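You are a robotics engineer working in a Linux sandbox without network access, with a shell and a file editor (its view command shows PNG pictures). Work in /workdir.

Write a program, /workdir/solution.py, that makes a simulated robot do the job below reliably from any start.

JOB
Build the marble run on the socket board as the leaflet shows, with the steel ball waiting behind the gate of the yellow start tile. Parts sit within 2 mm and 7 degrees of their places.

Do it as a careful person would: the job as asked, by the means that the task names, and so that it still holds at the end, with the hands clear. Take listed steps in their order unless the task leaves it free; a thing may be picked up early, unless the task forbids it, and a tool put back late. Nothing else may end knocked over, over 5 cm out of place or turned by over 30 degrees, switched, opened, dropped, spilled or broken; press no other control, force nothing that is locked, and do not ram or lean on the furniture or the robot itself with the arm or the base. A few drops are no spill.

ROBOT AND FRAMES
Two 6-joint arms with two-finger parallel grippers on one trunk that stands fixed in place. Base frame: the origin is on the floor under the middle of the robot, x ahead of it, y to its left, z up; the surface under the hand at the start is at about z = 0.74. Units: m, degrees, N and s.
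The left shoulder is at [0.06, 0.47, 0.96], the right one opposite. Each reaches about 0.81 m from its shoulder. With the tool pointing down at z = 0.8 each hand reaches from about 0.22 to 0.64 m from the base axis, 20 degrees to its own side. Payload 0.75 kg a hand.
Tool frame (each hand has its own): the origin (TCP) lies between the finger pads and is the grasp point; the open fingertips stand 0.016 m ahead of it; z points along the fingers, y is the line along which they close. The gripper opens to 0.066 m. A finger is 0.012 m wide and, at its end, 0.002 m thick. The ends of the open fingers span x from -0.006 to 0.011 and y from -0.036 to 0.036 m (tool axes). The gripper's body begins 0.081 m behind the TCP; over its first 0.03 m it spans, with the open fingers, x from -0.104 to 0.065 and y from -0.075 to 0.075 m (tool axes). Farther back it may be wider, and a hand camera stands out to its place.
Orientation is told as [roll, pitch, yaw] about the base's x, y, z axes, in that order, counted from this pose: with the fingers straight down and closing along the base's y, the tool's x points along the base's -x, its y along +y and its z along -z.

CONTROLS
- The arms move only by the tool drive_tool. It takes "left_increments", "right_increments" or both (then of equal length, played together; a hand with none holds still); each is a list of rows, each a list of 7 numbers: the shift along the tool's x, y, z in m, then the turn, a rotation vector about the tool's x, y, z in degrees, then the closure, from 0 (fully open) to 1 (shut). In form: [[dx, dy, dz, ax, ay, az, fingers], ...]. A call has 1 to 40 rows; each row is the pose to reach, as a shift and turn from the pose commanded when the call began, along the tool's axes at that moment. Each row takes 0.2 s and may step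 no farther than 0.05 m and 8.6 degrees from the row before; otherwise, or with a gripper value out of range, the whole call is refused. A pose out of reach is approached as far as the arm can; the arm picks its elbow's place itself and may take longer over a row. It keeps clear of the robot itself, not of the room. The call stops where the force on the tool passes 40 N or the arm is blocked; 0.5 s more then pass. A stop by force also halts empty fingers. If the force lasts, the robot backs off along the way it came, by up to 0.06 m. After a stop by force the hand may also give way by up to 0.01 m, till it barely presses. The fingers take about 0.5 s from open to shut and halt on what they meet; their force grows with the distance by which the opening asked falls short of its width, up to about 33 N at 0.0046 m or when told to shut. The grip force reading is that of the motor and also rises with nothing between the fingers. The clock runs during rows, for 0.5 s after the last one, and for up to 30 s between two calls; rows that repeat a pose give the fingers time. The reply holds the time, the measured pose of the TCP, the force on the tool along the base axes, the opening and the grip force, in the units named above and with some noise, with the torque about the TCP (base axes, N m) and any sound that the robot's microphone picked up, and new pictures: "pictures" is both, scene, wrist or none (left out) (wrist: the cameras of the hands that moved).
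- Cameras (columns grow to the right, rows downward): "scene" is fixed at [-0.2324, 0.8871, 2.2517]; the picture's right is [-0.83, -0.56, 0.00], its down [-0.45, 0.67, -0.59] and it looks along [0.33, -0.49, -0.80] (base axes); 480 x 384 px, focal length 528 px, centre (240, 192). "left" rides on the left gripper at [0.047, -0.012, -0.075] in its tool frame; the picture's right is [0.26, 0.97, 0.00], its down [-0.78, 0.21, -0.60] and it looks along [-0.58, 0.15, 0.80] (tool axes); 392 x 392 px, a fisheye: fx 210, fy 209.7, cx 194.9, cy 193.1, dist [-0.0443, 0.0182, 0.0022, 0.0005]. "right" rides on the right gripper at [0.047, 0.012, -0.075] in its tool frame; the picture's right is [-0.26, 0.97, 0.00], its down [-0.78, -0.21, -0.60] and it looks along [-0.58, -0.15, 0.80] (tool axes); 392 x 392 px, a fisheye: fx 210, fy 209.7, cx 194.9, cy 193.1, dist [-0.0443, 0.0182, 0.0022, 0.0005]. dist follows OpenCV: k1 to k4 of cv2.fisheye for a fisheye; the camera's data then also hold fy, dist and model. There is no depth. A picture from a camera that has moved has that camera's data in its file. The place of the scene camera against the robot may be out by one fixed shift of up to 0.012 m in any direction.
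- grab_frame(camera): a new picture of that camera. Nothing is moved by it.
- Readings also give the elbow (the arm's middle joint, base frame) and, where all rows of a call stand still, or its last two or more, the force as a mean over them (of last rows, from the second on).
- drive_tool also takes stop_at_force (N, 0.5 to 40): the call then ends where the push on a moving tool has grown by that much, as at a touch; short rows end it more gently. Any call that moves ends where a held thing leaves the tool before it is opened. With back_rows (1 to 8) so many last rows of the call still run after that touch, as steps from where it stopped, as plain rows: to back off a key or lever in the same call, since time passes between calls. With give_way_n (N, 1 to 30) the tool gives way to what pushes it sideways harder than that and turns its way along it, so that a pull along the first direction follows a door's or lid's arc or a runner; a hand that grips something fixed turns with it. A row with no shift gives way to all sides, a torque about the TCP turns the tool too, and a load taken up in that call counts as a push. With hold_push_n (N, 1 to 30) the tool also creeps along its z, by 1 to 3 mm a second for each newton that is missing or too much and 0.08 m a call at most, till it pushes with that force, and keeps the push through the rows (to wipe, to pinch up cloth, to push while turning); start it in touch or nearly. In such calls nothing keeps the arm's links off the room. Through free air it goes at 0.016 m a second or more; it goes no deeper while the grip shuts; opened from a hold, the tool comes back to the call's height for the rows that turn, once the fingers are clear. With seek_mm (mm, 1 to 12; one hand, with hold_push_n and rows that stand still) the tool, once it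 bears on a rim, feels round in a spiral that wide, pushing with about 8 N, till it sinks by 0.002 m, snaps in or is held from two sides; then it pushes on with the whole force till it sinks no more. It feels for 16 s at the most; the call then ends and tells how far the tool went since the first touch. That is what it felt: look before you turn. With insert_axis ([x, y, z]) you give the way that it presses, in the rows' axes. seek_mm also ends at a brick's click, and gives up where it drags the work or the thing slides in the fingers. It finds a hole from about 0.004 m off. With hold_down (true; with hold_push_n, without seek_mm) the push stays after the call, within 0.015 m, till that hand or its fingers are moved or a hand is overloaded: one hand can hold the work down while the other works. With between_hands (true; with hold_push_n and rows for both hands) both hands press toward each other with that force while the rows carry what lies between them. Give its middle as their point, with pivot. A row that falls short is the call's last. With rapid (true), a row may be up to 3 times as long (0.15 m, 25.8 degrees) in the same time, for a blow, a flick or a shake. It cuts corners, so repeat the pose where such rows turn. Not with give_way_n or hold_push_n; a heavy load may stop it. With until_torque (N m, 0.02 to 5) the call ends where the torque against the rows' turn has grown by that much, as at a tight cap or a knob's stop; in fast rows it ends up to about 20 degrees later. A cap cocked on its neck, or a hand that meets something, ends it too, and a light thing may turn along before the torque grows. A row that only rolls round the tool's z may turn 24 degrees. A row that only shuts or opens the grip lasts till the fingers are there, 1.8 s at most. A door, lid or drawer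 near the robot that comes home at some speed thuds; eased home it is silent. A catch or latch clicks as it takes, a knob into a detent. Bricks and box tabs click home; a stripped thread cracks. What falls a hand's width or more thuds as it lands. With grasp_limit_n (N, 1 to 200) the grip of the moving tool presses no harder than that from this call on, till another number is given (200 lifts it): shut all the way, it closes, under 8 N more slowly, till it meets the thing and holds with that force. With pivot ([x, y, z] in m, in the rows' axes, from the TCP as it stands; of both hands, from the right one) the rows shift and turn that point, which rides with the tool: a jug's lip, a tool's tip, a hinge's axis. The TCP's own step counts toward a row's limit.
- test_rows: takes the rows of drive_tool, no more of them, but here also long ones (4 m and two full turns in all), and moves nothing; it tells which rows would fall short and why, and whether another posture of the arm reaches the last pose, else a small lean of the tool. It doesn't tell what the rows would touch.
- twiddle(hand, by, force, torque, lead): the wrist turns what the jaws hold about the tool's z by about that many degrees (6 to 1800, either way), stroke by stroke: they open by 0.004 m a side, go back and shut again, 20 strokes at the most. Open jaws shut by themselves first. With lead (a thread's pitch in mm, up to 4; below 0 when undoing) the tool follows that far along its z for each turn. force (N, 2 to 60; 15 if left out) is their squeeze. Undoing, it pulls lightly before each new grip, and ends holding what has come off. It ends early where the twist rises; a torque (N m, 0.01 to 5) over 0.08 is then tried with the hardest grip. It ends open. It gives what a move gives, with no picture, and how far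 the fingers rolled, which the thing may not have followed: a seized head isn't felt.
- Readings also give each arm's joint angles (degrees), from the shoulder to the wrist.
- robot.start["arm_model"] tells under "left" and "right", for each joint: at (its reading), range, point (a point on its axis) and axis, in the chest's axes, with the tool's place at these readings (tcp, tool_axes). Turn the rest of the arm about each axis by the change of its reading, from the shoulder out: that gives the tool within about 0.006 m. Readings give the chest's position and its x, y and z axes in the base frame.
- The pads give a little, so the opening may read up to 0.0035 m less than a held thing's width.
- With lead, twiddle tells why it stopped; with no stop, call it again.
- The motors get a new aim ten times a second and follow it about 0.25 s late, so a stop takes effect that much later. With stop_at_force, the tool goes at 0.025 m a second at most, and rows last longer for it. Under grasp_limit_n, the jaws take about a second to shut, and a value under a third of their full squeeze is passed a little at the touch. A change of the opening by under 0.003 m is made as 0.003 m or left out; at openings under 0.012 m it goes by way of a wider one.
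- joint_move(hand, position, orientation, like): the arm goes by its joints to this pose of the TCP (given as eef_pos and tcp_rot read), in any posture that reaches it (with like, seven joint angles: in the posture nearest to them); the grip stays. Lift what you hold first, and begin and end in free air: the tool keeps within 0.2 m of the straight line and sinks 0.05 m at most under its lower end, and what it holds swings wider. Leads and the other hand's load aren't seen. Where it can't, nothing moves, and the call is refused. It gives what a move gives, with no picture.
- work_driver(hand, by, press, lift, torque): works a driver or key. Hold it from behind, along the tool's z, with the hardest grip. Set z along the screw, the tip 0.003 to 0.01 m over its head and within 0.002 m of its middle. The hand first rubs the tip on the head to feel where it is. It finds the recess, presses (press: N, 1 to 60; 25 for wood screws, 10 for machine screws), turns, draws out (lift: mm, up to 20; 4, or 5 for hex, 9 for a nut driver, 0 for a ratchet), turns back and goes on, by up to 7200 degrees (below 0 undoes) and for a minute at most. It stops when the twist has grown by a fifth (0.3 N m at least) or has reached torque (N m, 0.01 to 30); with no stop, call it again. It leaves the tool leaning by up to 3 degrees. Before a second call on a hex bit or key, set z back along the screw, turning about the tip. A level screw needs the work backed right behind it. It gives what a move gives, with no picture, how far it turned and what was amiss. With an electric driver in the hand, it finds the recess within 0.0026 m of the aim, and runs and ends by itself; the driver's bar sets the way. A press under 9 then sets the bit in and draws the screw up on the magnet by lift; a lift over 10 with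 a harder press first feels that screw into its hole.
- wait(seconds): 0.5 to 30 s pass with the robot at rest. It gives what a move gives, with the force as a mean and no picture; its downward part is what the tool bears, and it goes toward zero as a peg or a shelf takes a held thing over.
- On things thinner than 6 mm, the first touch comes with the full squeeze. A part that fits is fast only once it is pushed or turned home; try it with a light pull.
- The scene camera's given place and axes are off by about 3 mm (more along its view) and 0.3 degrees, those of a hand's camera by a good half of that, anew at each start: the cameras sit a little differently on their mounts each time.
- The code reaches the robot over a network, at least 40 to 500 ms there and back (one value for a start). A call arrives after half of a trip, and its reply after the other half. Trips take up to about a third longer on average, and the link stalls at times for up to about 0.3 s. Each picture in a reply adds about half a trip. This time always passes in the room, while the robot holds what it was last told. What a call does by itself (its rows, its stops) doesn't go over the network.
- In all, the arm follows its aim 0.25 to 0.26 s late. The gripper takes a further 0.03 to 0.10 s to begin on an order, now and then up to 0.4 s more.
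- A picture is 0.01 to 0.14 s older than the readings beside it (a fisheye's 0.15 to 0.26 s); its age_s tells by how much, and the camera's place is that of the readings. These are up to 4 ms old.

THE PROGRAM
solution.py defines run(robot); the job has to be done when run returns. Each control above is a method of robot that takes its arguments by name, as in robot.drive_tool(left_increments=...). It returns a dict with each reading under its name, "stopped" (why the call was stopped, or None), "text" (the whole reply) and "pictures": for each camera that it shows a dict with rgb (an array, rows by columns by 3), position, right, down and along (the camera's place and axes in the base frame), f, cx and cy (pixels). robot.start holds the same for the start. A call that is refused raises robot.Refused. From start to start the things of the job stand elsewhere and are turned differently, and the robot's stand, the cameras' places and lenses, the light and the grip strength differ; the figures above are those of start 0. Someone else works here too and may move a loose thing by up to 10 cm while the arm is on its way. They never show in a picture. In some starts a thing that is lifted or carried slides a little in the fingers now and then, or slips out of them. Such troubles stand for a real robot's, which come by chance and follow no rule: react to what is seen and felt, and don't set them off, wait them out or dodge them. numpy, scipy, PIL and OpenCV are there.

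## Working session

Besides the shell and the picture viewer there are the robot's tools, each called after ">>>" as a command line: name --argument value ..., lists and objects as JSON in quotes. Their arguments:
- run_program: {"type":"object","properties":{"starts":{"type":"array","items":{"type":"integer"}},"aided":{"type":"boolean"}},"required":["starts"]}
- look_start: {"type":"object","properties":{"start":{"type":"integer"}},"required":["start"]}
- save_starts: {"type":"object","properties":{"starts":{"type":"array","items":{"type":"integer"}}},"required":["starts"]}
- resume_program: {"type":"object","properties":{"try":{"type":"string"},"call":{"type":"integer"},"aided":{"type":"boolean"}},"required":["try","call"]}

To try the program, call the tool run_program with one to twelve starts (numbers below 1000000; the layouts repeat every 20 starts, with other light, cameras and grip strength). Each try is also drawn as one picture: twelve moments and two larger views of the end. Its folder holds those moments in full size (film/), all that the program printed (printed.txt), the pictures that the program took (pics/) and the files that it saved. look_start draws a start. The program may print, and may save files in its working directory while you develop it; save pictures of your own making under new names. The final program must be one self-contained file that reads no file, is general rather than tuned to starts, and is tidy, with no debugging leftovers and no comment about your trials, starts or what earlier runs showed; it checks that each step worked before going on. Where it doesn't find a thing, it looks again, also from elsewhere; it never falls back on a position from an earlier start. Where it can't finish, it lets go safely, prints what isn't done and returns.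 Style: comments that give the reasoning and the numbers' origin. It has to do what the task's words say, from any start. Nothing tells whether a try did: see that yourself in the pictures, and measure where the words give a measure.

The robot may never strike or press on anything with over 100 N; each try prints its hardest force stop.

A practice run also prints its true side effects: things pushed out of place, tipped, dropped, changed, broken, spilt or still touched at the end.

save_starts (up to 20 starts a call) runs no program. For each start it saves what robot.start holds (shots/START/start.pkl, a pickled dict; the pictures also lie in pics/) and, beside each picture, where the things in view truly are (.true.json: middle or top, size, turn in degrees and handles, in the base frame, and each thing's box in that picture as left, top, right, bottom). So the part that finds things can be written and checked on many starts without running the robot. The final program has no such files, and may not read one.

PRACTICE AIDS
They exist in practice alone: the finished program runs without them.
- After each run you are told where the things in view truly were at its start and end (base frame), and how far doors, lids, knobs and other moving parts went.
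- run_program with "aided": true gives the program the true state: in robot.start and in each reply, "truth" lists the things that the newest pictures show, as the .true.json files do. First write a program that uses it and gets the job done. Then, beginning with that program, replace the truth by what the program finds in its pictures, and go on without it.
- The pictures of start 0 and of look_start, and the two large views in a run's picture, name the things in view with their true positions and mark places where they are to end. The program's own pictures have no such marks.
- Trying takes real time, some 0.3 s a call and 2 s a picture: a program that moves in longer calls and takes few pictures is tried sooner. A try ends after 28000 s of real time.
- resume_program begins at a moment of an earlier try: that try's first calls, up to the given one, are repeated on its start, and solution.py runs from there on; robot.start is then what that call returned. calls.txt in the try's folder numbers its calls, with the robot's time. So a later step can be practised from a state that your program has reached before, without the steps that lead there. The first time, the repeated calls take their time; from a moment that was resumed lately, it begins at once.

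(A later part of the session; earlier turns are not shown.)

```bash
cd /workdir; ls; wc -l src/*; cat build.sh; cat src/10_geometry.py src/20_linkage.py
```

```text
X.pkl
build.sh
c8.py
cal0.pkl
dev.py
dv.py
geo.py
kin.py
lib.py
m1.py
m2.py
m3.py
m4.py
mont.py
mv.py
old
pics
runs
shots
solution.py
src
start0
v
vis.py
x3.py
x4.py
xlib.py
   86 src/10_geometry.py
  114 src/20_linkage.py
  191 src/30_pictures.py
   61 src/35_hand.py
  103 src/40_board.py
   93 src/45_parts.py
  168 src/50_arm.py
   62 src/60_cell.py
  878 total
#!/bin/bash
# build.sh [extra files]: lib.py = src only; solution.py = src + extras
cd /workdir; cat src/*.py > lib.py; cat lib.py "$@" > solution.py
import itertools
from collections import namedtuple

import cv2
import numpy as np
from scipy.spatial.transform import Rotation

MM = 1e-3
DEG = np.pi / 180
inv = np.linalg.inv
norm = np.linalg.norm


class Trouble(Exception):
    """A step did not work out; the text says which."""


# --------------------------------------------------------------------------
# Poses: 4 x 4 matrices, in metres and radians
# --------------------------------------------------------------------------

def frame(rotation=np.eye(3), position=(0, 0, 0)):
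    pose = np.eye(4)
    pose[:3, :3] = rotation
    pose[:3, 3] = position
    return pose


def shift(x=0.0, y=0.0, z=0.0):
    return frame(position=(x, y, z))


def turn(axis, angle):
    """A turn about the axis "x", "y" or "z"."""
    i, j = {"x": (1, 2), "y": (2, 0), "z": (0, 1)}[axis]
    pose = np.eye(4)
    pose[i, i] = pose[j, j] = np.cos(angle)
    pose[j, i] = np.sin(angle)
    pose[i, j] = -pose[j, i]
    return pose


def level(x, y, z, yaw=0.0):
    return shift(x, y, z) @ turn("z", yaw)


def carry(pose, points):
    """Points given in a pose's own axes, in the axes that the pose is given in."""
    return np.asarray(points) @ pose[:3, :3].T + pose[:3, 3]


def from_step(step):
    """Six numbers (shift, rotation vector) as a pose."""
    return frame(Rotation.from_rotvec(step[3:]).as_matrix(), step[:3])


def to_step(pose):
    return np.r_[pose[:3, 3], Rotation.from_matrix(pose[:3, :3]).as_rotvec()]


def between(start, end, share):
    step = to_step(inv(start) @ end)
    return start @ from_step(share * step)


def wrap(angle, period=2 * np.pi):
    return (angle + period / 2) % period - period / 2


def yaw_of(pose):
    return np.arctan2(pose[1, 0] - pose[0, 1], pose[0, 0] + pose[1, 1])


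def lean_of(pose):
    return np.arccos(np.clip(pose[2, 2], -1, 1))


def apart(a, b):
    """The distance between two poses, seen from above."""
    return norm(a[:2, 3] - b[:2, 3])


def unit(vectors):
    return vectors / np.maximum(norm(vectors, axis=-1, keepdims=True), 1e-12)


# --------------------------------------------------------------------------
# The arms' linkage (lengths and ranges from robot.start["arm_model"])
# --------------------------------------------------------------------------

SIDE = {"left": 1, "right": -1}
UPPER_ARM = np.array([0.06, 0.0, 0.3])
FOREARM = 0.3
WRIST_TO_TCP = 0.1998
DOWN = frame(np.diag([-1.0, 1.0, -1.0]))   # the tool at roll = pitch = yaw = 0

# The joints are kept well inside their ranges.  With the elbow straighter than
# 40 degrees its friction reads as 40 N and stops the call, and with the wrist
# straighter than 15 degrees the rows fall short.
JOINT_LOW = np.array([-120, -40, 40, -150, 15, -168]) * DEG
JOINT_HIGH = np.array([120, 68, 150, 150, 115, 168]) * DEG


def shoulder(side):
    return np.array([0.06, 0.47 * SIDE[side], 0.96])


def chain(side, q):
    """The TCP's pose at the joint angles q, and a point and the axis of each joint."""
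    links = (None, None, UPPER_ARM, (0, 0, FOREARM), None, None)
    pose = shift(*shoulder(side))
    points, axes = [], []
    for link, axis, angle in zip(links, "zyyzyz", q):
        if link is not None:
            pose = pose @ shift(*link)
        pose = pose @ turn(axis, angle)
        points.append(pose[:3, 3])
        axes.append(pose[:3, "xyz".index(axis)])
    return pose @ shift(z=WRIST_TO_TCP), np.array(points), np.array(axes)


def jacobian(side, q):
    """How the TCP shifts and turns (base axes) with each joint."""
    pose, points, axes = chain(side, q)
    return np.r_[np.cross(axes, pose[:3, 3] - points).T, axes.T]


def joints_for(side, pose):
    """The inverse of chain, elbow up; beyond the reach it gives a straight elbow."""
    wrist = pose[:3, 3] - pose[:3, 2] * WRIST_TO_TCP - shoulder(side)
    upper, crook = norm(UPPER_ARM), np.arctan2(UPPER_ARM[0], UPPER_ARM[2])
    bend = np.arccos(np.clip((wrist @ wrist - upper ** 2 - FOREARM ** 2) / (2 * upper * FOREARM), -1, 1))
    q1 = np.arctan2(wrist[1], wrist[0])
    q2 = (np.arctan2(norm(wrist[:2]), wrist[2]) - crook
          - np.arctan2(FOREARM * np.sin(bend), upper + FOREARM * np.cos(bend)))
    q3 = bend + crook
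    rest = (turn("z", q1) @ turn("y", q2 + q3)).T[:3, :3] @ pose[:3, :3]
    return np.array([q1, q2, q3, np.arctan2(rest[1, 2], rest[0, 2]),
                     np.arccos(np.clip(rest[2, 2], -1, 1)), np.arctan2(rest[2, 1], -rest[2, 0])])


def joint_room(q):
    """How far the joints are from the nearest of their limits; below 0 if beyond one."""
    return min(np.min(q - JOINT_LOW), np.min(JOINT_HIGH - q))


def weight_torques(side, q):
    """The links' weight on each joint, in N m; rough masses do, as their effect is fitted."""
    pose, points, axes = chain(side, q)
    masses = (((points[0] + points[2]) / 2, 0.8, 1), ((points[2] + points[3]) / 2, 0.8, 2),
              (points[3] + 0.09 * pose[:3, 2], 0.9, 5))
    torques = np.zeros(6)
    for centre, mass, last in masses:
        lever = centre - points[:last + 1]
        torques[:last + 1] += 9.81 * mass * (lever[:, 0] * axes[:last + 1, 1] - lever[:, 1] * axes[:last + 1, 0])
    return torques


def read_pose(side, reply):
    rotation = Rotation.from_euler("xyz", reply[side + "_tcp_rot"], degrees=True).as_matrix()
    return frame(rotation @ DOWN[:3, :3], reply[side + "_eef_pos"])


def read_joints(side, reply):
    """The joint angles, sharpened by the TCP's reading: their 0.1 degree is 1 mm at the hand."""
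    s = -SIDE[side]
    q = np.array(reply[side + "_joint angles"])[[0, 1, 3, 4, 5, 6]] * DEG * [s, 1, 1, s, 1, s]
    read, own = read_pose(side, reply), chain(side, q)[0]
    miss = np.r_[(read - own)[:3, 3], to_step(read @ inv(own))[3:]]
    rounding = np.repeat([0.1 * MM, 0.05 * DEG], 3)
    rows = jacobian(side, q) / rounding[:, None]
    return q + np.linalg.solve(rows.T @ rows + np.eye(6) / (0.06 * DEG) ** 2, rows.T @ (miss / rounding))


class Linkage:
    """Where the hand truly is at given motor readings.

    The faults are an offset of each joint, the give of joints 2 to 5 per N m of
    weight, and a small shift and turn of the hand on the wrist.
    """

    SPREAD = np.r_[[2 * DEG] * 6, [0.6 * DEG] * 4, [0.7 * MM] * 3, [0.15 * DEG] * 3]

    def __init__(self, side, faults=np.zeros(16)):
        self.side = side
        self.faults = faults
        self.hand = from_step(faults[10:])

    def bend(self, q):
        return self.faults[:6] + np.r_[0, self.faults[6:10], 0] * weight_torques(self.side, q)

    def tool(self, q):
        return chain(self.side, q + self.bend(q))[0] @ self.hand

    def solve(self, pose):
        """The readings at which the tool is truly at this pose."""
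        true = joints_for(self.side, pose @ inv(self.hand))
        return true - self.bend(true - self.bend(true))
```

```bash
cd /workdir; cat src/30_pictures.py src/35_hand.py
```

```text
# --------------------------------------------------------------------------
# Pictures, and fitting a thing's edges to them
# --------------------------------------------------------------------------

class Shot:
    """A hand camera's picture, the camera's true pose (eye) and the pixels that the hand leaves free."""

    def __init__(self, picture, eye=np.eye(4)):
        self.rgb = np.asarray(picture["rgb"], np.float32)
        self.focal = np.array([picture["f"], picture["fy"]])
        self.centre = np.array([picture["cx"], picture["cy"]])
        self.dist = np.r_[np.asarray(picture["dist"])[::-1], 1.0]
        self.eye = eye
        self.free = np.zeros(self.rgb.shape[:2], np.uint8)
        # The fisheye's circle ends at about 225 px.
        cv2.circle(self.free, tuple(int(c) for c in self.centre), 216, 1, -1)
        self.free[:4] = self.free[-4:] = self.free[:, :4] = self.free[:, -4:] = 0
        self.blocks = []

    def pixels(self, points):
        seen = (points - self.eye[:3, 3]) @ self.eye[:3, :3]
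        radius = np.maximum(np.hypot(seen[..., 0], seen[..., 1]), 1e-12)
        angle = np.minimum(np.arctan2(radius, seen[..., 2]), 1.5)
        scale = angle * np.polyval(self.dist, angle ** 2) / radius
        return seen[..., :2] * scale[..., None] * self.focal + self.centre

    def rays(self, pixels):
        offset = (np.asarray(pixels, float) - self.centre) / self.focal
        angle = radius = np.maximum(norm(offset, axis=-1, keepdims=True), 1e-9)
        for _ in range(6):
            angle = radius / np.polyval(self.dist, angle ** 2)
        return np.concatenate([offset / radius * np.sin(angle), np.cos(angle)], -1) @ self.eye[:3, :3].T

    def sample(self, pixels, image=None, how=cv2.INTER_LINEAR):
        image = self.rgb if image is None else image
        flat = np.asarray(pixels, np.float32).reshape(-1, pixels.shape[-2], 2)
        return cv2.remap(image, flat, None, how).reshape(pixels.shape[:-1] + image.shape[2:])

    def shows(self, points):
        """Which points are hidden neither by the hand nor by an upright cylinder in blocks."""
        shown = self.sample(self.pixels(points), self.free, cv2.INTER_NEAREST) > 0
        sight = self.eye[:3, 3] - points
        slope = sight[..., :2] / np.maximum(sight[..., 2:], 1e-6)
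        for middle, radius, low, high in self.blocks:
            offset = middle - points[..., :2]
            rise = (offset * slope).sum(-1) / np.maximum((slope ** 2).sum(-1), 1e-9)
            rise = np.clip(rise, np.maximum(low - points[..., 2], 0), high - points[..., 2])
            shown &= (rise < 0) | (norm(offset - slope * rise[..., None], axis=-1) > radius)
        return shown

    def plan(self, pose, reach, cell):
        """The square of the plane z = 0 of a pose, seen straight on (rows along its y): colours, shown, points."""
        ticks = np.arange(-round(reach / cell), round(reach / cell) + 1) * cell
        x, y = np.meshgrid(ticks, ticks)
        points = carry(pose, np.dstack([x, y, 0 * x]))
        return self.sample(self.pixels(points)), self.shows(points), points


class Edges:
    """Points on a thing's edges in its own axes.

    Each has the edge's direction, a direction across it, and the weights of red,
    green and blue in what grows across it (all 0: any change of colour will do).
    """

    def __init__(self, points, along, across, grows):
        self.points = np.asarray(points, float)
        self.along, self.across, self.grows = (
            np.broadcast_to(np.asarray(a, float), self.points.shape) for a in (along, across, grows))

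    def fields(self):
        return self.points, self.along, self.across, self.grows

    def __add__(self, other):
        return Edges(*map(np.concatenate, zip(self.fields(), other.fields())))

    def __getitem__(self, chosen):
        return Edges(*(field[chosen] for field in self.fields()))

    def at(self, pose):
        rotation = pose[:3, :3].T
        return Edges(carry(pose, self.points), self.along @ rotation, self.across @ rotation, self.grows)


ANY = np.zeros(3)
BRIGHT = np.ones(3) / 3
RED, GREEN, BLUE = np.eye(3)


def joined(pieces):
    pieces = list(pieces)
    return sum(pieces[1:], pieces[0])


def line(start, end, across, grows, count):
    start, end = np.array(start, float), np.array(end, float)
    share = (np.arange(count)[:, None] + 0.5) / count
    return Edges(start + (end - start) * share, unit(end - start), across, grows)


def arc(radius, z, grows, count, first=0.0, last=360.0, middle=(0.0, 0.0)):
    """Part of a level circle, between two angles in degrees; across is outward."""
    angle = (first + (np.arange(count) + 0.5) * (last - first) / count) * DEG
    out = np.c_[np.cos(angle), np.sin(angle), 0 * angle]
    return Edges(out * radius + [*middle, z], np.c_[-out[:, 1], out[:, 0], 0 * angle], out, grows)


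def hexagon(apothem, z, grows, count):
    """The straight part of a hexagon's sides, two of which face along x."""
    side = line((apothem, -0.45 * apothem, z), (apothem, 0.45 * apothem, z), (1, 0, 0), grows, count)
    return joined(side.at(turn("z", k * 60 * DEG)) for k in range(6))


def edge_strength(change, grows):
    """How well changes of colour across edges (..., edges, 3) agree with what is to grow there."""
    return np.where(grows.any(-1), (change * grows).sum(-1), norm(change, axis=-1) / np.sqrt(3))


def match_scores(shot, poses, edges, blur=1.0, full=12.0):
    """For each of many poses, the share of the shown edges that have a step of `full` grey levels."""
    poses = np.asarray(poses)
    image = cv2.GaussianBlur(shot.rgb, (0, 0), 0.7 * blur)
    step = 1.2 * blur * norm(poses[0, :3, 3] - shot.eye[:3, 3]) / shot.focal[0] * edges.across
    near, far = ((edges.points + s * step) @ poses[:, :3, :3].transpose(0, 2, 1) + poses[:, None, :3, 3]
                 for s in (-1, 1))
    change = shot.sample(shot.pixels(far), image) - shot.sample(shot.pixels(near), image)
    shown = shot.shows(near) & shot.shows(far)
    strength = np.tanh(edge_strength(change, edges.grows) / full)
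    return (strength * shown).sum(1) / np.maximum(shown.sum(1), 0.3 * shown.shape[1])


def nearest_steps(shot, edges, span):
    """Look up to span px to both sides of each edge: the best step's pixel, the normal, the
    step's height, and +1 or -1 as the picture gets brighter or darker along the normal."""
    pixel = shot.pixels(edges.points)
    along = unit(shot.pixels(edges.points + 0.1 * MM * edges.along) - pixel)
    normal = along[:, ::-1] * [-1, 1]
    normal *= np.sign((normal * (shot.pixels(edges.points + 0.1 * MM * edges.across) - pixel)).sum(1))[:, None]
    ticks = np.arange(-span - 1.5, span + 1.51, 0.5)
    comb = pixel[:, None] + normal[:, None] * ticks[:, None]
    colour = sum(shot.sample(comb + k * along[:, None], how=cv2.INTER_CUBIC) for k in (-1, 0, 1)) / 3
    change = colour[:, 2:] - colour[:, :-2]
    slope = edge_strength((change[:, :-2] + 2 * change[:, 1:-1] + change[:, 2:]) / 4, edges.grows[:, None])
    before, here, after, ticks = slope[:, :-2], slope[:, 1:-1], slope[:, 2:], ticks[3:-3]
    peaks = np.where((here >= before) & (here > after), here, 0)
    best = np.arange(len(pixel)), np.argmax(peaks * np.exp(-0.5 * (ticks / span) ** 2), 1)
    curve = np.minimum(before[best] - 2 * here[best] + after[best], -1e-6)
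    offset = ticks[best[1]] + np.clip(0.25 * (before[best] - after[best]) / curve, -0.5, 0.5)
    return pixel + normal * offset[:, None], normal, peaks[best], np.sign(change[:, 2:-2][best].sum(-1))


Fit = namedtuple("Fit", "pose information matched shown")


def fit_edges(shot, pose, edges, slack, spans=(3, 2, 1.5), expected=None, faint=3.0):
    """Shift and turn a thing till its edges lie on the picture's.

    slack is how far each of the six numbers of a step from the expected pose may be
    out.  A seventh unknown takes up that bright areas grow by some tenths of a pixel.
    """
    expected = pose if expected is None else expected
    prior = 1 / np.r_[slack, 0.2] ** 2
    glow = 0.0
    for span in spans:
        own = edges[shot.shows(carry(pose, edges.points))]
        if len(own.points) < 6:
            return Fit(pose, np.zeros((6, 6)), 0, 0)
        found, normal, height, rises = nearest_steps(shot, own.at(pose), span)
        trust = np.clip(height / faint - 1, 0, 1)
        for round_ in range(4):
            points = carry(pose, own.points)
            pixel = shot.pixels(points)
            pull = np.stack([((shot.pixels(points + 1e-6 * axis) - pixel) * normal).sum(1) * 1e6
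                             for axis in pose[:3, :3].T], 1)
            rows = np.c_[pull, np.cross(own.points, pull), -rises]
            miss = ((found - pixel) * normal).sum(1) - glow * rows[:, 6]
            # Neighbouring points err together, so each counts as good to 0.4 px only.
            weight = trust / (1 + (miss / max(0.6, span / (1 + round_))) ** 2) ** 2 / 0.4 ** 2
            information = rows.T @ (rows * weight[:, None])
            step = np.linalg.solve(information + np.diag(prior), rows.T @ (weight * miss)
                                   - prior * np.r_[to_step(inv(expected) @ pose), glow])
            pose, glow = pose @ from_step(step[:6]), glow + step[6]
    information = information[:6, :6] - np.outer(information[:6, 6], information[6, :6]) / (information[6, 6] + prior[6])
    return Fit(pose, information, int(((np.abs(miss) < 0.8) & (height > faint)).sum()), len(miss))


def slack(across, up, lean, yaw):
    """A fit's slack from mm across, mm up, degrees of lean and degrees of yaw."""
    return np.array([across * MM, across * MM, up * MM, lean * DEG, lean * DEG, yaw * DEG])


# --------------------------------------------------------------------------
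# The hand as its own camera sees it
# --------------------------------------------------------------------------

FULL_GAP = 0.066


def nominal_mount(side):
    """The camera in the tool's axes, as the robot's description gives it."""
    s = SIDE[side]
    axes = np.array([[0.26 * s, 0.97, 0.0], [-0.78, 0.21 * s, -0.6], [-0.58, 0.15 * s, 0.8]]).T
    return frame(Rotation.from_matrix(axes).as_matrix(), (0.047, -0.012 * s, -0.075))


def finger_corners(gap, s):
    """One finger's outline, measured in hand pictures: the near and the far corner of its
    tip, a point up its far edge and one up its back (s is the sign of its y)."""
    corners = np.array([(8.8, 0.1, 16.8), (-1.6, 0.1, 16.8), (-23.1, 5.8, -45), (16.7, 19.6, -25)]) * MM
    return (corners + (0, gap / 2, 0)) * (1, s, 1)


def finger_edges(gap):
    pieces = []
    for s in (-1, 1):
        near, far, up, back = finger_corners(gap, s)
        pieces += [line(near + 0.15 * (far - near), far + 0.15 * (near - far), (0, -s, 0), BRIGHT, 6),
                   line(far + 0.03 * (up - far), up, (0, -s, 0), BRIGHT, 14),
                   line(near + 0.05 * (back - near), back, (1, 0, 0.3), BRIGHT, 14)]
    return joined(pieces)


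def find_mount(side, pictures, gap):
    """The camera's true place on the hand, from the fingers' outline.

    The brightest of several pictures at each pixel shows the black fingers on a light ground.
    """
    shot = Shot({**pictures[0], "rgb": np.max([p["rgb"] for p in pictures], 0)}, nominal_mount(side))
    edges = finger_edges(gap)
    # The cameras are off by about 1 mm across their view and 2 mm along it.
    steps = itertools.product(np.arange(-4, 4.1, 0.5), np.arange(-4, 4.1, 0.5), np.arange(-7, 7.1, 1))
    tries = [shift(*shot.eye[:3, :3] @ step * MM) for step in np.array(list(steps))]
    first = tries[np.argmax(match_scores(shot, tries, edges, full=60))]
    fit = fit_edges(shot, first, edges, slack(3, 3, 0.2, 0.2), expected=np.eye(4), faint=8)
    if fit.matched < 0.7 * fit.shown:
        raise Trouble(f"the {side} camera does not show its fingers clearly")
    return inv(fit.pose) @ shot.eye


def mask_hand(shot, tool, gap):
    """Strike the fingers, their knuckles and the palm out of a shot's free pixels."""
    hidden = np.zeros_like(shot.free)
    for s in (-1, 1):
        near, far, up, back = finger_corners(gap, s)
        knuckle = [back + np.array([x, s * y, z]) * MM for x, y, z in ((6, 4, -6), (10, 25, -15), (-20, 60, -45))]
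        corners = np.array([near, back, *knuckle, far + 1.4 * (up - far), far, near])
        outline = np.concatenate([np.linspace(a, b, 8) for a, b in zip(corners, corners[1:])])
        cv2.fillPoly(hidden, [np.int32(np.round(shot.pixels(carry(tool, outline))))], 1)
    hidden[340:] = 1
    shot.free[cv2.dilate(hidden, np.ones((5, 5), np.uint8)) > 0] = 0
```

```bash
cd /workdir; cat src/40_board.py src/45_parts.py
```

```text
# --------------------------------------------------------------------------
# The board, which also serves to calibrate the arms
# --------------------------------------------------------------------------

TABLE_Z = 0.74
BOARD_HEIGHT = 0.016
PITCH = 0.060
ROW = PITCH * np.sqrt(3) / 2

# Board axes: the origin on its top in the middle, x along the rows, y from the row of six to the row of four.
SOCKETS = np.array([(x * PITCH, y * ROW, 0) for y, count in ((-1, 6), (0, 5), (1, 4))
                    for x in np.arange(count) - (count - 1) / 2])
CORNERS = SOCKETS[[0, 11, 14, 5]]
BOARD_MARGIN = 0.0357   # from a corner socket's middle to the rounded outline

# The white print has much more blue in it than the tan sockets or the wooden table.
SOCKET_EDGES = joined(hexagon(15 * MM, 0, BLUE, 5).at(shift(*socket)) for socket in SOCKETS)


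def board_stencil(cell, yaw):
    """A filter that answers to the board's pattern: dark sockets in a white field, and no white around it."""
    ticks = np.arange(-round(0.23 / cell), round(0.23 / cell) + 1) * cell
    x, y = np.meshgrid(ticks, ticks)
    points = carry(turn("z", -yaw), np.dstack([x, y, 0 * x]))
    distance = norm(points[:, :, None] - SOCKETS, axis=-1).min(-1)
    zones = (distance < 0.014, (distance > 0.019) & (distance < 0.032), (distance > 0.042) & (distance < 0.062))
    return np.float32(sum(w * zone / zone.sum() for w, zone in zip((-0.7, 1.0, -0.3), zones)))


def search_board(shot, height):
    """The board's pose, from nothing but its height; None if it isn't in the picture."""
    cell = 0.005
    ahead = shot.eye[:3, 3] + 0.1 * shot.eye[:3, 2]
    colours, shown, points = shot.plan(shift(ahead[0], ahead[1], height), 0.5, cell)
    if not shown.any():
        return None
    dark, light = np.percentile(colours[shown][:, 2], [40, 96])
    white = np.float32(np.where(shown, np.clip((colours[..., 2] - dark) / (light - dark + 1), 0, 1) - 0.5, 0))
    guesses = []
    for yaw in np.arange(0, 360, 5) * DEG:
        answer = cv2.filter2D(white, -1, board_stencil(cell, yaw), borderType=cv2.BORDER_CONSTANT)
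        for _ in range(2):
            row, column = np.unravel_index(np.argmax(answer), answer.shape)
            guesses.append((answer[row, column], level(*points[row, column], yaw)))
            cv2.circle(answer, (int(column), int(row)), 8, -1.0, -1)
    # A guess that is one socket out, or turned round, also answers well; the true one explains the most edges.
    guesses.sort(key=lambda guess: -guess[0])
    fits = [fit_edges(shot, pose, SOCKET_EDGES, slack(30, 15, 5, 5), (8, 6, 4, 3, 2, 1.5)) for _, pose in guesses[:8]]
    best = max(fits, key=lambda fit: 2 * fit.matched - fit.shown)
    return best if best.matched > max(270, 0.92 * best.shown) else None


class Calibration:
    """Both arms' faults and the board's place, fitted to the pictures that show the board."""

    Sighting = namedtuple("Sighting", "side q board_in_tool weight place")

    def __init__(self):
        self.linkage = {side: Linkage(side) for side in SIDE}
        self.places = []     # x, y and yaw of the board; one more each time that it is found moved
        self.height = TABLE_Z + BOARD_HEIGHT
        self.sightings = []

    @property
    def board(self):
        x, y, yaw = self.places[-1]
        return level(x, y, self.height, yaw)

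    def add(self, side, q, fit, moved=False):
        if moved or not self.places:
            self.places.append(np.r_[fit.pose[:2, 3], yaw_of(fit.pose)])
        tool = self.linkage[side].tool(q)
        # Beside the picture's own doubt, the readings leave 0.2 mm and 0.05 degrees open at the hand.
        lever = inv(fit.pose) @ tool
        spread = np.eye(6)
        spread[:3, 3:] = np.cross(lever[:3, 3], np.eye(3)).T
        doubt = inv(fit.information + 1e-3 * np.eye(6)) + spread @ np.diag(slack(0.2, 0.2, 0.05, 0.05) ** 2) @ spread.T
        self.sightings.append(self.Sighting(side, q, inv(lever), np.linalg.cholesky(inv(doubt)).T, len(self.places) - 1))

    @staticmethod
    def misses(sighting, values):
        x, y, yaw, height = values[16:]
        board = Linkage(sighting.side, values[:16]).tool(sighting.q) @ sighting.board_in_tool
        return sighting.weight @ to_step(inv(board) @ level(x, y, height, yaw))

    def solve(self, rounds=2):
        values = np.r_[self.linkage["left"].faults, self.linkage["right"].faults, self.height, np.ravel(self.places)]
        usual = np.r_[np.zeros(32), TABLE_Z + BOARD_HEIGHT, np.ravel(self.places)]
        prior = 1 / np.r_[Linkage.SPREAD, Linkage.SPREAD, 2 * MM, np.ones(3 * len(self.places))] ** 2
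        for _ in range(rounds):
            normal, pull = np.diag(prior), prior * (usual - values)
            for sighting in self.sightings:
                first = 16 * list(SIDE).index(sighting.side)
                own = np.r_[first:first + 16, 33 + 3 * sighting.place + np.arange(3), 32]
                miss = self.misses(sighting, values[own])
                rows = np.array([miss - self.misses(sighting, values[own] + 1e-6 * e) for e in np.eye(20)]).T * 1e6
                normal[np.ix_(own, own)] += rows.T @ rows
                pull[own] += rows.T @ miss
            values = values + np.linalg.solve(normal, pull)
        self.linkage = {side: Linkage(side, values[16 * k:16 * k + 16]) for k, side in enumerate(SIDE)}
        self.height, self.places = values[32], list(values[33:].reshape(-1, 3))


# --------------------------------------------------------------------------
# The parts.  Sizes are in mm here, fitted to hand pictures from several sides.
# A riser's or tile's origin is the middle of the face that it stands on, above its peg.
# --------------------------------------------------------------------------

STOREY = 10 * MM    # the body of a riser or tile
PEG = 3 * MM


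def mm_line(start, end, count, across=(0, 1, 0), grows=ANY):
    return line(np.array(start) * MM, np.array(end) * MM, across, grows, count)


def mm_arc(radius, z, count, first=0.0, last=360.0, middle=(0, 0), grows=ANY):
    return arc(radius * MM, z * MM, grows, count, first, last, np.array(middle) * MM)


def pocket_edges(port):
    """The top of the 13.6 mm wide pocket that takes a rail's end."""
    return joined(mm_line((23, y, 10), (28.3, y, 10), 3) for y in (-6.8, 6.8)).at(turn("z", port * DEG))


class Kind:
    """What a part looks like and how it can be held."""

    name = ""
    radius = 29.7 * MM
    top = STOREY
    period = 2 * np.pi    # after this turn it looks and fits the same
    ports = ()            # directions of its pockets, in degrees
    rim = inner = None    # edges that fix its place; edges that fix its turn

    def edges(self, eye):
        """Its edges, for a camera at this point of its own axes."""
        return self.rim + self.inner


class Riser(Kind):
    name = "teal riser"
    radius = 22.5 * MM
    period = 60 * DEG
    rim = mm_arc(22.5, 10, 36, grows=-RED) + mm_arc(20.4, 10, 36, grows=RED)   # the white ring
    inner = hexagon(14.9 * MM, STOREY, ANY, 5)


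class Bend(Kind):
    name = "white bend tile"
    ports = (180, 60)
    rim = mm_arc(29.7, 10, 32, 196, 404) + mm_arc(29.7, 10, 14, 76, 164)
    inner = joined([pocket_edges(180), pocket_edges(60)]
                   + [mm_arc(36.95 + side, 10, 12, 272, 328, (-21.33, 36.95)) for side in (-6.66, 6.66)])


class Catch(Kind):
    name = "orange catch tile"
    ports = (180,)
    rim = mm_arc(29.7, 10, 44, -164, 164) + mm_arc(19.2, 10, 28, -155, 155)
    inner = joined(mm_line((-19, y, 10), (-28.3, y, 10), 7) for y in (-6.8, 6.8))


class Start(Kind):
    name = "yellow start tile"
    top = 23.5 * MM   # its button
    ports = (0,)
    rim = mm_arc(29.7, 16, 24, 92, 268) + mm_arc(29.7, 10, 9, 16, 76) + mm_arc(29.7, 10, 9, -76, -16)
    inner = joined([pocket_edges(0), mm_arc(6.6, 16, 6, 90, 270, (-15.5, 0)), mm_arc(5.9, 23.5, 12, middle=(-10, -17))]
                   + [mm_line((1.75, 8 * s, 16), (1.75, 28.5 * s, 16), 6, (1, 0, 0))
                      + mm_line((-14, 6.6 * s, 16), (1, 6.6 * s, 16), 5)
                      + mm_line((8, 6 * s, 10), (21, 6.8 * s, 10), 4) for s in (-1, 1)])


RISER, BEND, CATCH, START = Riser(), Bend(), Catch(), Start()


def edges_for(shot, kind, pose):
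    return kind.edges(carry(inv(pose), shot.eye[:3, 3]))


def locate(shot, kind, guess, reach=0.0, any_yaw=False, loose=slack(3, 1, 3, 10)):
    """Fit a part near a guess: first its place by its rim, then its turn, then all together."""
    pose = guess
    if reach:
        ticks = np.arange(-reach, reach + 1e-6, 1 * MM)
        tries = [guess @ shift(x, y) for x in ticks for y in ticks]
        pose = tries[np.argmax(match_scores(shot, tries, kind.rim, full=25))]
        pose = fit_edges(shot, pose, kind.rim, loose, (3, 2)).pose
    if any_yaw:
        tries = [pose @ turn("z", yaw) for yaw in np.arange(0, kind.period, 2 * DEG)]
        pose = tries[np.argmax(match_scores(shot, tries, edges_for(shot, kind, pose)))]
    expected = frame((guess @ turn("z", yaw_of(inv(guess) @ pose)))[:3, :3], np.r_[pose[:2, 3], guess[2, 3]])
    return fit_edges(shot, pose, edges_for(shot, kind, pose), loose, expected=expected)
```

```bash
cd /workdir; cat src/50_arm.py src/60_cell.py
```

```text
# --------------------------------------------------------------------------
# Moving an arm
# --------------------------------------------------------------------------

def resting(side, q):
    """The command at which the joints rest at q; they sag in proportion to their load."""
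    return q - np.array([0, 0.18, 0.075, 0.6, 0.6, 0]) * DEG * weight_torques(side, q)


def stiction(side, q):
    """How far beyond that a command must lead for a joint to move (command less reading, going both ways)."""
    return np.array([0.18, 0.38 + 0.095 * weight_torques(side, q)[1], 0.47, 0.33, 0.28, 0.35]) * DEG


def tool_pose(position, heading, tilt=0.0, roll=0.0):
    """The tool with its camera behind it as seen along heading, and its fingers tilted that way."""
    return level(*position, heading) @ turn("x", roll) @ turn("y", -tilt) @ DOWN


def bearing(side, position):
    offset = np.asarray(position)[:2] - shoulder(side)[:2]
    return np.arctan2(offset[1], offset[0])


class Arm:
    """One arm, moved in true poses and with its joints' friction allowed for."""

    def __init__(self, robot, side, calibration):
        self.robot, self.side, self.calibration = robot, side, calibration
        self.mount = nominal_mount(side)
        self.closure = 0.0
        self.picture = robot.start["pictures"].get(side)
        self.read(robot.start)
        self.command = read_pose(side, robot.start)   # rows count from it

    @property
    def linkage(self):
        return self.calibration.linkage[self.side]

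    @property
    def tool(self):
        return self.linkage.tool(self.q)

    def read(self, reply):
        self.q = read_joints(self.side, reply)
        self.gap = reply[self.side + "_finger_gap"]

    def can_reach(self, pose):
        return joint_room(self.linkage.solve(pose)) >= 0

    def swing(self, q):
        """Go by joint_move, which also sets the command anew; only for free air."""
        self.command = chain(self.side, resting(self.side, q))[0]
        angles = Rotation.from_matrix((self.command @ DOWN)[:3, :3]).as_euler("xyz", degrees=True)
        try:
            self.read(self.robot.joint_move(hand=self.side, position=self.command[:3, 3].tolist(),
                                            orientation=angles.tolist()))
        except self.robot.Refused as refusal:
            raise Trouble(f"the {self.side} arm refused a move: {refusal}") from refusal

    def play(self, commands):
        """Send joint commands, one a row; steps that are too long for a row are split."""
        poses, last = [], self.command
        for q in commands:
            pose = chain(self.side, q)[0]
            step = to_step(inv(last) @ pose)
            parts = 1 + int(max(norm(step[:3]) / 0.049, norm(step[3:]) / (8.5 * DEG)))
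            poses += [between(last, pose, (k + 1) / parts) for k in range(parts)]
            last = pose
        for first in range(0, len(poses), 40):
            batch = poses[first:first + 40]
            steps = [to_step(inv(self.command) @ pose) for pose in batch]
            rows = [np.r_[step[:3], step[3:] / DEG, self.closure].tolist() for step in steps]
            reply = self.robot.drive_tool(**{self.side + "_increments": rows})
            self.read(reply)
            self.command = batch[-1]
            if reply["stopped"] or "out of reach" in reply["text"]:
                self.swing(self.q)
                raise Trouble(f"the {self.side} arm was stopped: {reply['stopped'] or 'out of reach'}")

    def follow(self, path):
        """Go through joint readings, one a row, each joint's command leading it by its friction."""
        commands, lead, last = [], np.zeros(6), self.q
        for q in path:
            lead = np.clip(lead + (q - last) / (0.15 * DEG), -1, 1)
            commands.append(resting(self.side, q) + lead * stiction(self.side, q))
            last = q
        self.play(commands + [commands[-1], resting(self.side, last)])

    def straight(self, start, end, speed):
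        step = to_step(inv(start) @ end)
        rows = 1 + int(max(norm(step[:3]) / (0.2 * speed), norm(step[3:]) / (7 * DEG)))
        return [self.linkage.solve(between(start, end, (k + 1) / rows)) for k in range(rows)]

    def move(self, *poses, speed=0.15):
        """Go in straight lines through true poses."""
        self.follow([q for a, b in zip((self.tool,) + poses, poses) for q in self.straight(a, b, speed)])

    def sweep(self, start, end):
        """The way between two poses by the joints, at a height that changes evenly."""
        q0, q1 = self.linkage.solve(start), self.linkage.solve(end)
        rows = 1 + int(max(norm((end - start)[:3, 3]) / 0.04, np.abs(q1 - q0).max() / (7 * DEG)))
        path = []
        for share in np.arange(1, rows + 1) / rows:
            q = q0 + share * (q1 - q0)
            pose = self.linkage.tool(q)
            pose[2, 3] = start[2, 3] + share * (end[2, 3] - start[2, 3])
            lifted = self.linkage.solve(pose)
            path.append(lifted if joint_room(lifted) > -3 * DEG else q)
        return path

    def lever(self, point):
        """How a point that rides with the tool shifts and turns with each joint."""
        _, points, axes = chain(self.side, self.q + self.linkage.bend(self.q))
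        return np.r_[np.cross(axes, point - points).T, axes.T]

    def line_up(self, held, goal, within, tries=12):
        """Bring what rides on the tool (held) to where lowering the shoulder alone takes it to the goal.

        The joints move in jerks of about 0.2 degrees.  That is 2 mm from the shoulder
        but 0.6 mm from the wrist, so the wrist is nudged till a jerk lands well.
        """
        for _ in range(tries):
            now = self.tool @ held
            lever = self.lever(now[:3, 3])
            miss = np.r_[(goal - now)[:3, 3], to_step(goal @ inv(now))[3:]]
            miss -= lever[:, 1] * miss[2] / lever[2, 1]
            if np.all(np.array([norm(miss[:2]), norm(miss[3:5]), abs(miss[5])]) < within):
                return True
            others = lever[:, [0, 2, 3, 4, 5]] - np.outer(lever[:, 1], lever[2, [0, 2, 3, 4, 5]]) / lever[2, 1]
            weights = 1 / np.array([within[0], within[0], 1, within[1], within[1], within[2]])
            best = np.inf, None
            for used in itertools.product((0, 1), repeat=5):
                rows = others * weights[:, None] * used
                step = np.linalg.lstsq(rows, miss * weights, rcond=1e-6)[0]
                scatter = rows * np.array([0.08, 0.2, 0.12, 0.18, 0.16]) * DEG
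                left = norm(rows @ step - miss * weights) ** 2 + 0.5 * norm(scatter) ** 2
                if any(used) and left < best[0]:
                    best = left, np.insert(step, 1, 0.0)
            step, stick = best[1], stiction(self.side, self.q)
            far = np.abs(step) > 0.3 * DEG
            rest = resting(self.side, self.q + np.where(far, step, 0))
            push = np.where(far, stick, np.maximum(np.abs(step) / 0.22, 1.3 * stick)) * np.sign(np.round(step, 6))
            self.play([rest + push] * (2 if far.any() else 1) + [rest])
        return False

    def lower(self, depth, speed=0.02):
        """Lower the hand by the shoulder alone, so that the other joints stay as they were lined up."""
        angle = -depth / self.lever(self.tool[:3, 3])[2, 1]
        rows = 1 + int(abs(depth) / (0.2 * speed))
        self.follow([self.q + np.eye(6)[1] * angle * (k + 1) / rows for k in range(rows)])

    def set_gap(self, gap):
        """Open or shut the fingers while the arm rests."""
        self.closure = float(np.clip(1 - gap / FULL_GAP, 0, 1))
        self.play([resting(self.side, self.q)] * 2)

    def shot(self):
        """The latest picture, with the camera's pose as now calibrated."""
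        shot = Shot(self.picture, self.tool @ self.mount)
        mask_hand(shot, self.tool, self.gap)
        return shot

    def look(self):
        self.picture = self.robot.grab_frame(camera=self.side)["pictures"][self.side]
        return self.shot()


# --------------------------------------------------------------------------
# The two arms at the table
# --------------------------------------------------------------------------

class Cell:
    """The two arms and what they know about the board."""

    def __init__(self, robot):
        self.calibration = Calibration()
        self.arms = {side: Arm(robot, side, self.calibration) for side in SIDE}

    @property
    def board(self):
        return self.calibration.board

    def park(self, arm):
        spot = shoulder(arm.side) + (0.28, -0.06 * SIDE[arm.side], 0.0)
        arm.swing(arm.linkage.solve(tool_pose(spot, bearing(arm.side, spot))))

    @staticmethod
    def reachable_view(arm, spot, twist, tilt, roll=0.0):
        """A tool pose at the spot, twisted from the arm's bearing; drawn back or righted as far as the arm needs."""
        heading = bearing(arm.side, spot)
        changes = sorted(itertools.product(range(25), range(9)), key=lambda change: change[0] + 2 * change[1])
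        for back, righted in changes:
            position = spot - 0.01 * back * np.array([np.cos(heading), np.sin(heading), 0])
            pose = tool_pose(position, heading + twist, tilt - 5 * DEG * righted, roll)
            if joint_room(arm.linkage.solve(pose)) > 2 * DEG:
                return pose
        raise Trouble(f"the {arm.side} arm finds no pose to look from")

    def overview_board(self, arm):
        """Find the board from high up, trying several poses."""
        s = SIDE[arm.side]
        for x, y, z, tilt in ((0.42, 0.08, 0.96, 22), (0.36, 0.1, 1.0, 10), (0.46, 0.2, 0.98, 25), (0.38, -0.02, 1.0, 30)):
            arm.swing(arm.linkage.solve(tool_pose((x, s * y, z), -s * 15 * DEG, tilt * DEG)))
            fit = search_board(arm.look(), self.calibration.height)
            if fit:
                return fit
        raise Trouble("the socket board was not found")

    def calibrate(self, arm):
        """Look at the board from postures like those of the work, the first of them well above it."""
        fit = self.overview_board(arm)
        mount = find_mount(arm.side, [arm.picture, arm.robot.start["pictures"][arm.side]], arm.gap)
        fit = fit._replace(pose=arm.tool @ mount @ inv(arm.tool @ arm.mount) @ fit.pose)
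        arm.mount = mount
        self.calibration.add(arm.side, arm.q, fit)
        self.calibration.solve(3)
        s = SIDE[arm.side]
        middle = self.board[:3, 3]
        for forward, out, up, twist, tilt, roll in (
                (0.0, 0.08, 0.12, 20, 15, 0), (-0.01, 0.12, 0.06, -50, 0, 0), (-0.02, 0.1, 0.05, 90, 0, 0),
                (0.0, 0.03, 0.05, 0, 33, 0), (0.03, 0.09, 0.04, 30, 15, -15), (-0.14, 0.22, 0.07, 0, 15, 0)):
            pose = self.reachable_view(arm, middle + (forward, s * out, up), s * twist * DEG, tilt * DEG, s * roll * DEG)
            arm.follow(arm.sweep(arm.tool, pose))
            fit = fit_edges(arm.look(), self.board, SOCKET_EDGES, slack(10, 10, 3, 3), (10, 7, 5, 3, 2, 1.5))
            if fit.matched > max(60, 0.8 * fit.shown):
                self.calibration.add(arm.side, arm.q, fit)
                self.calibration.solve()
```

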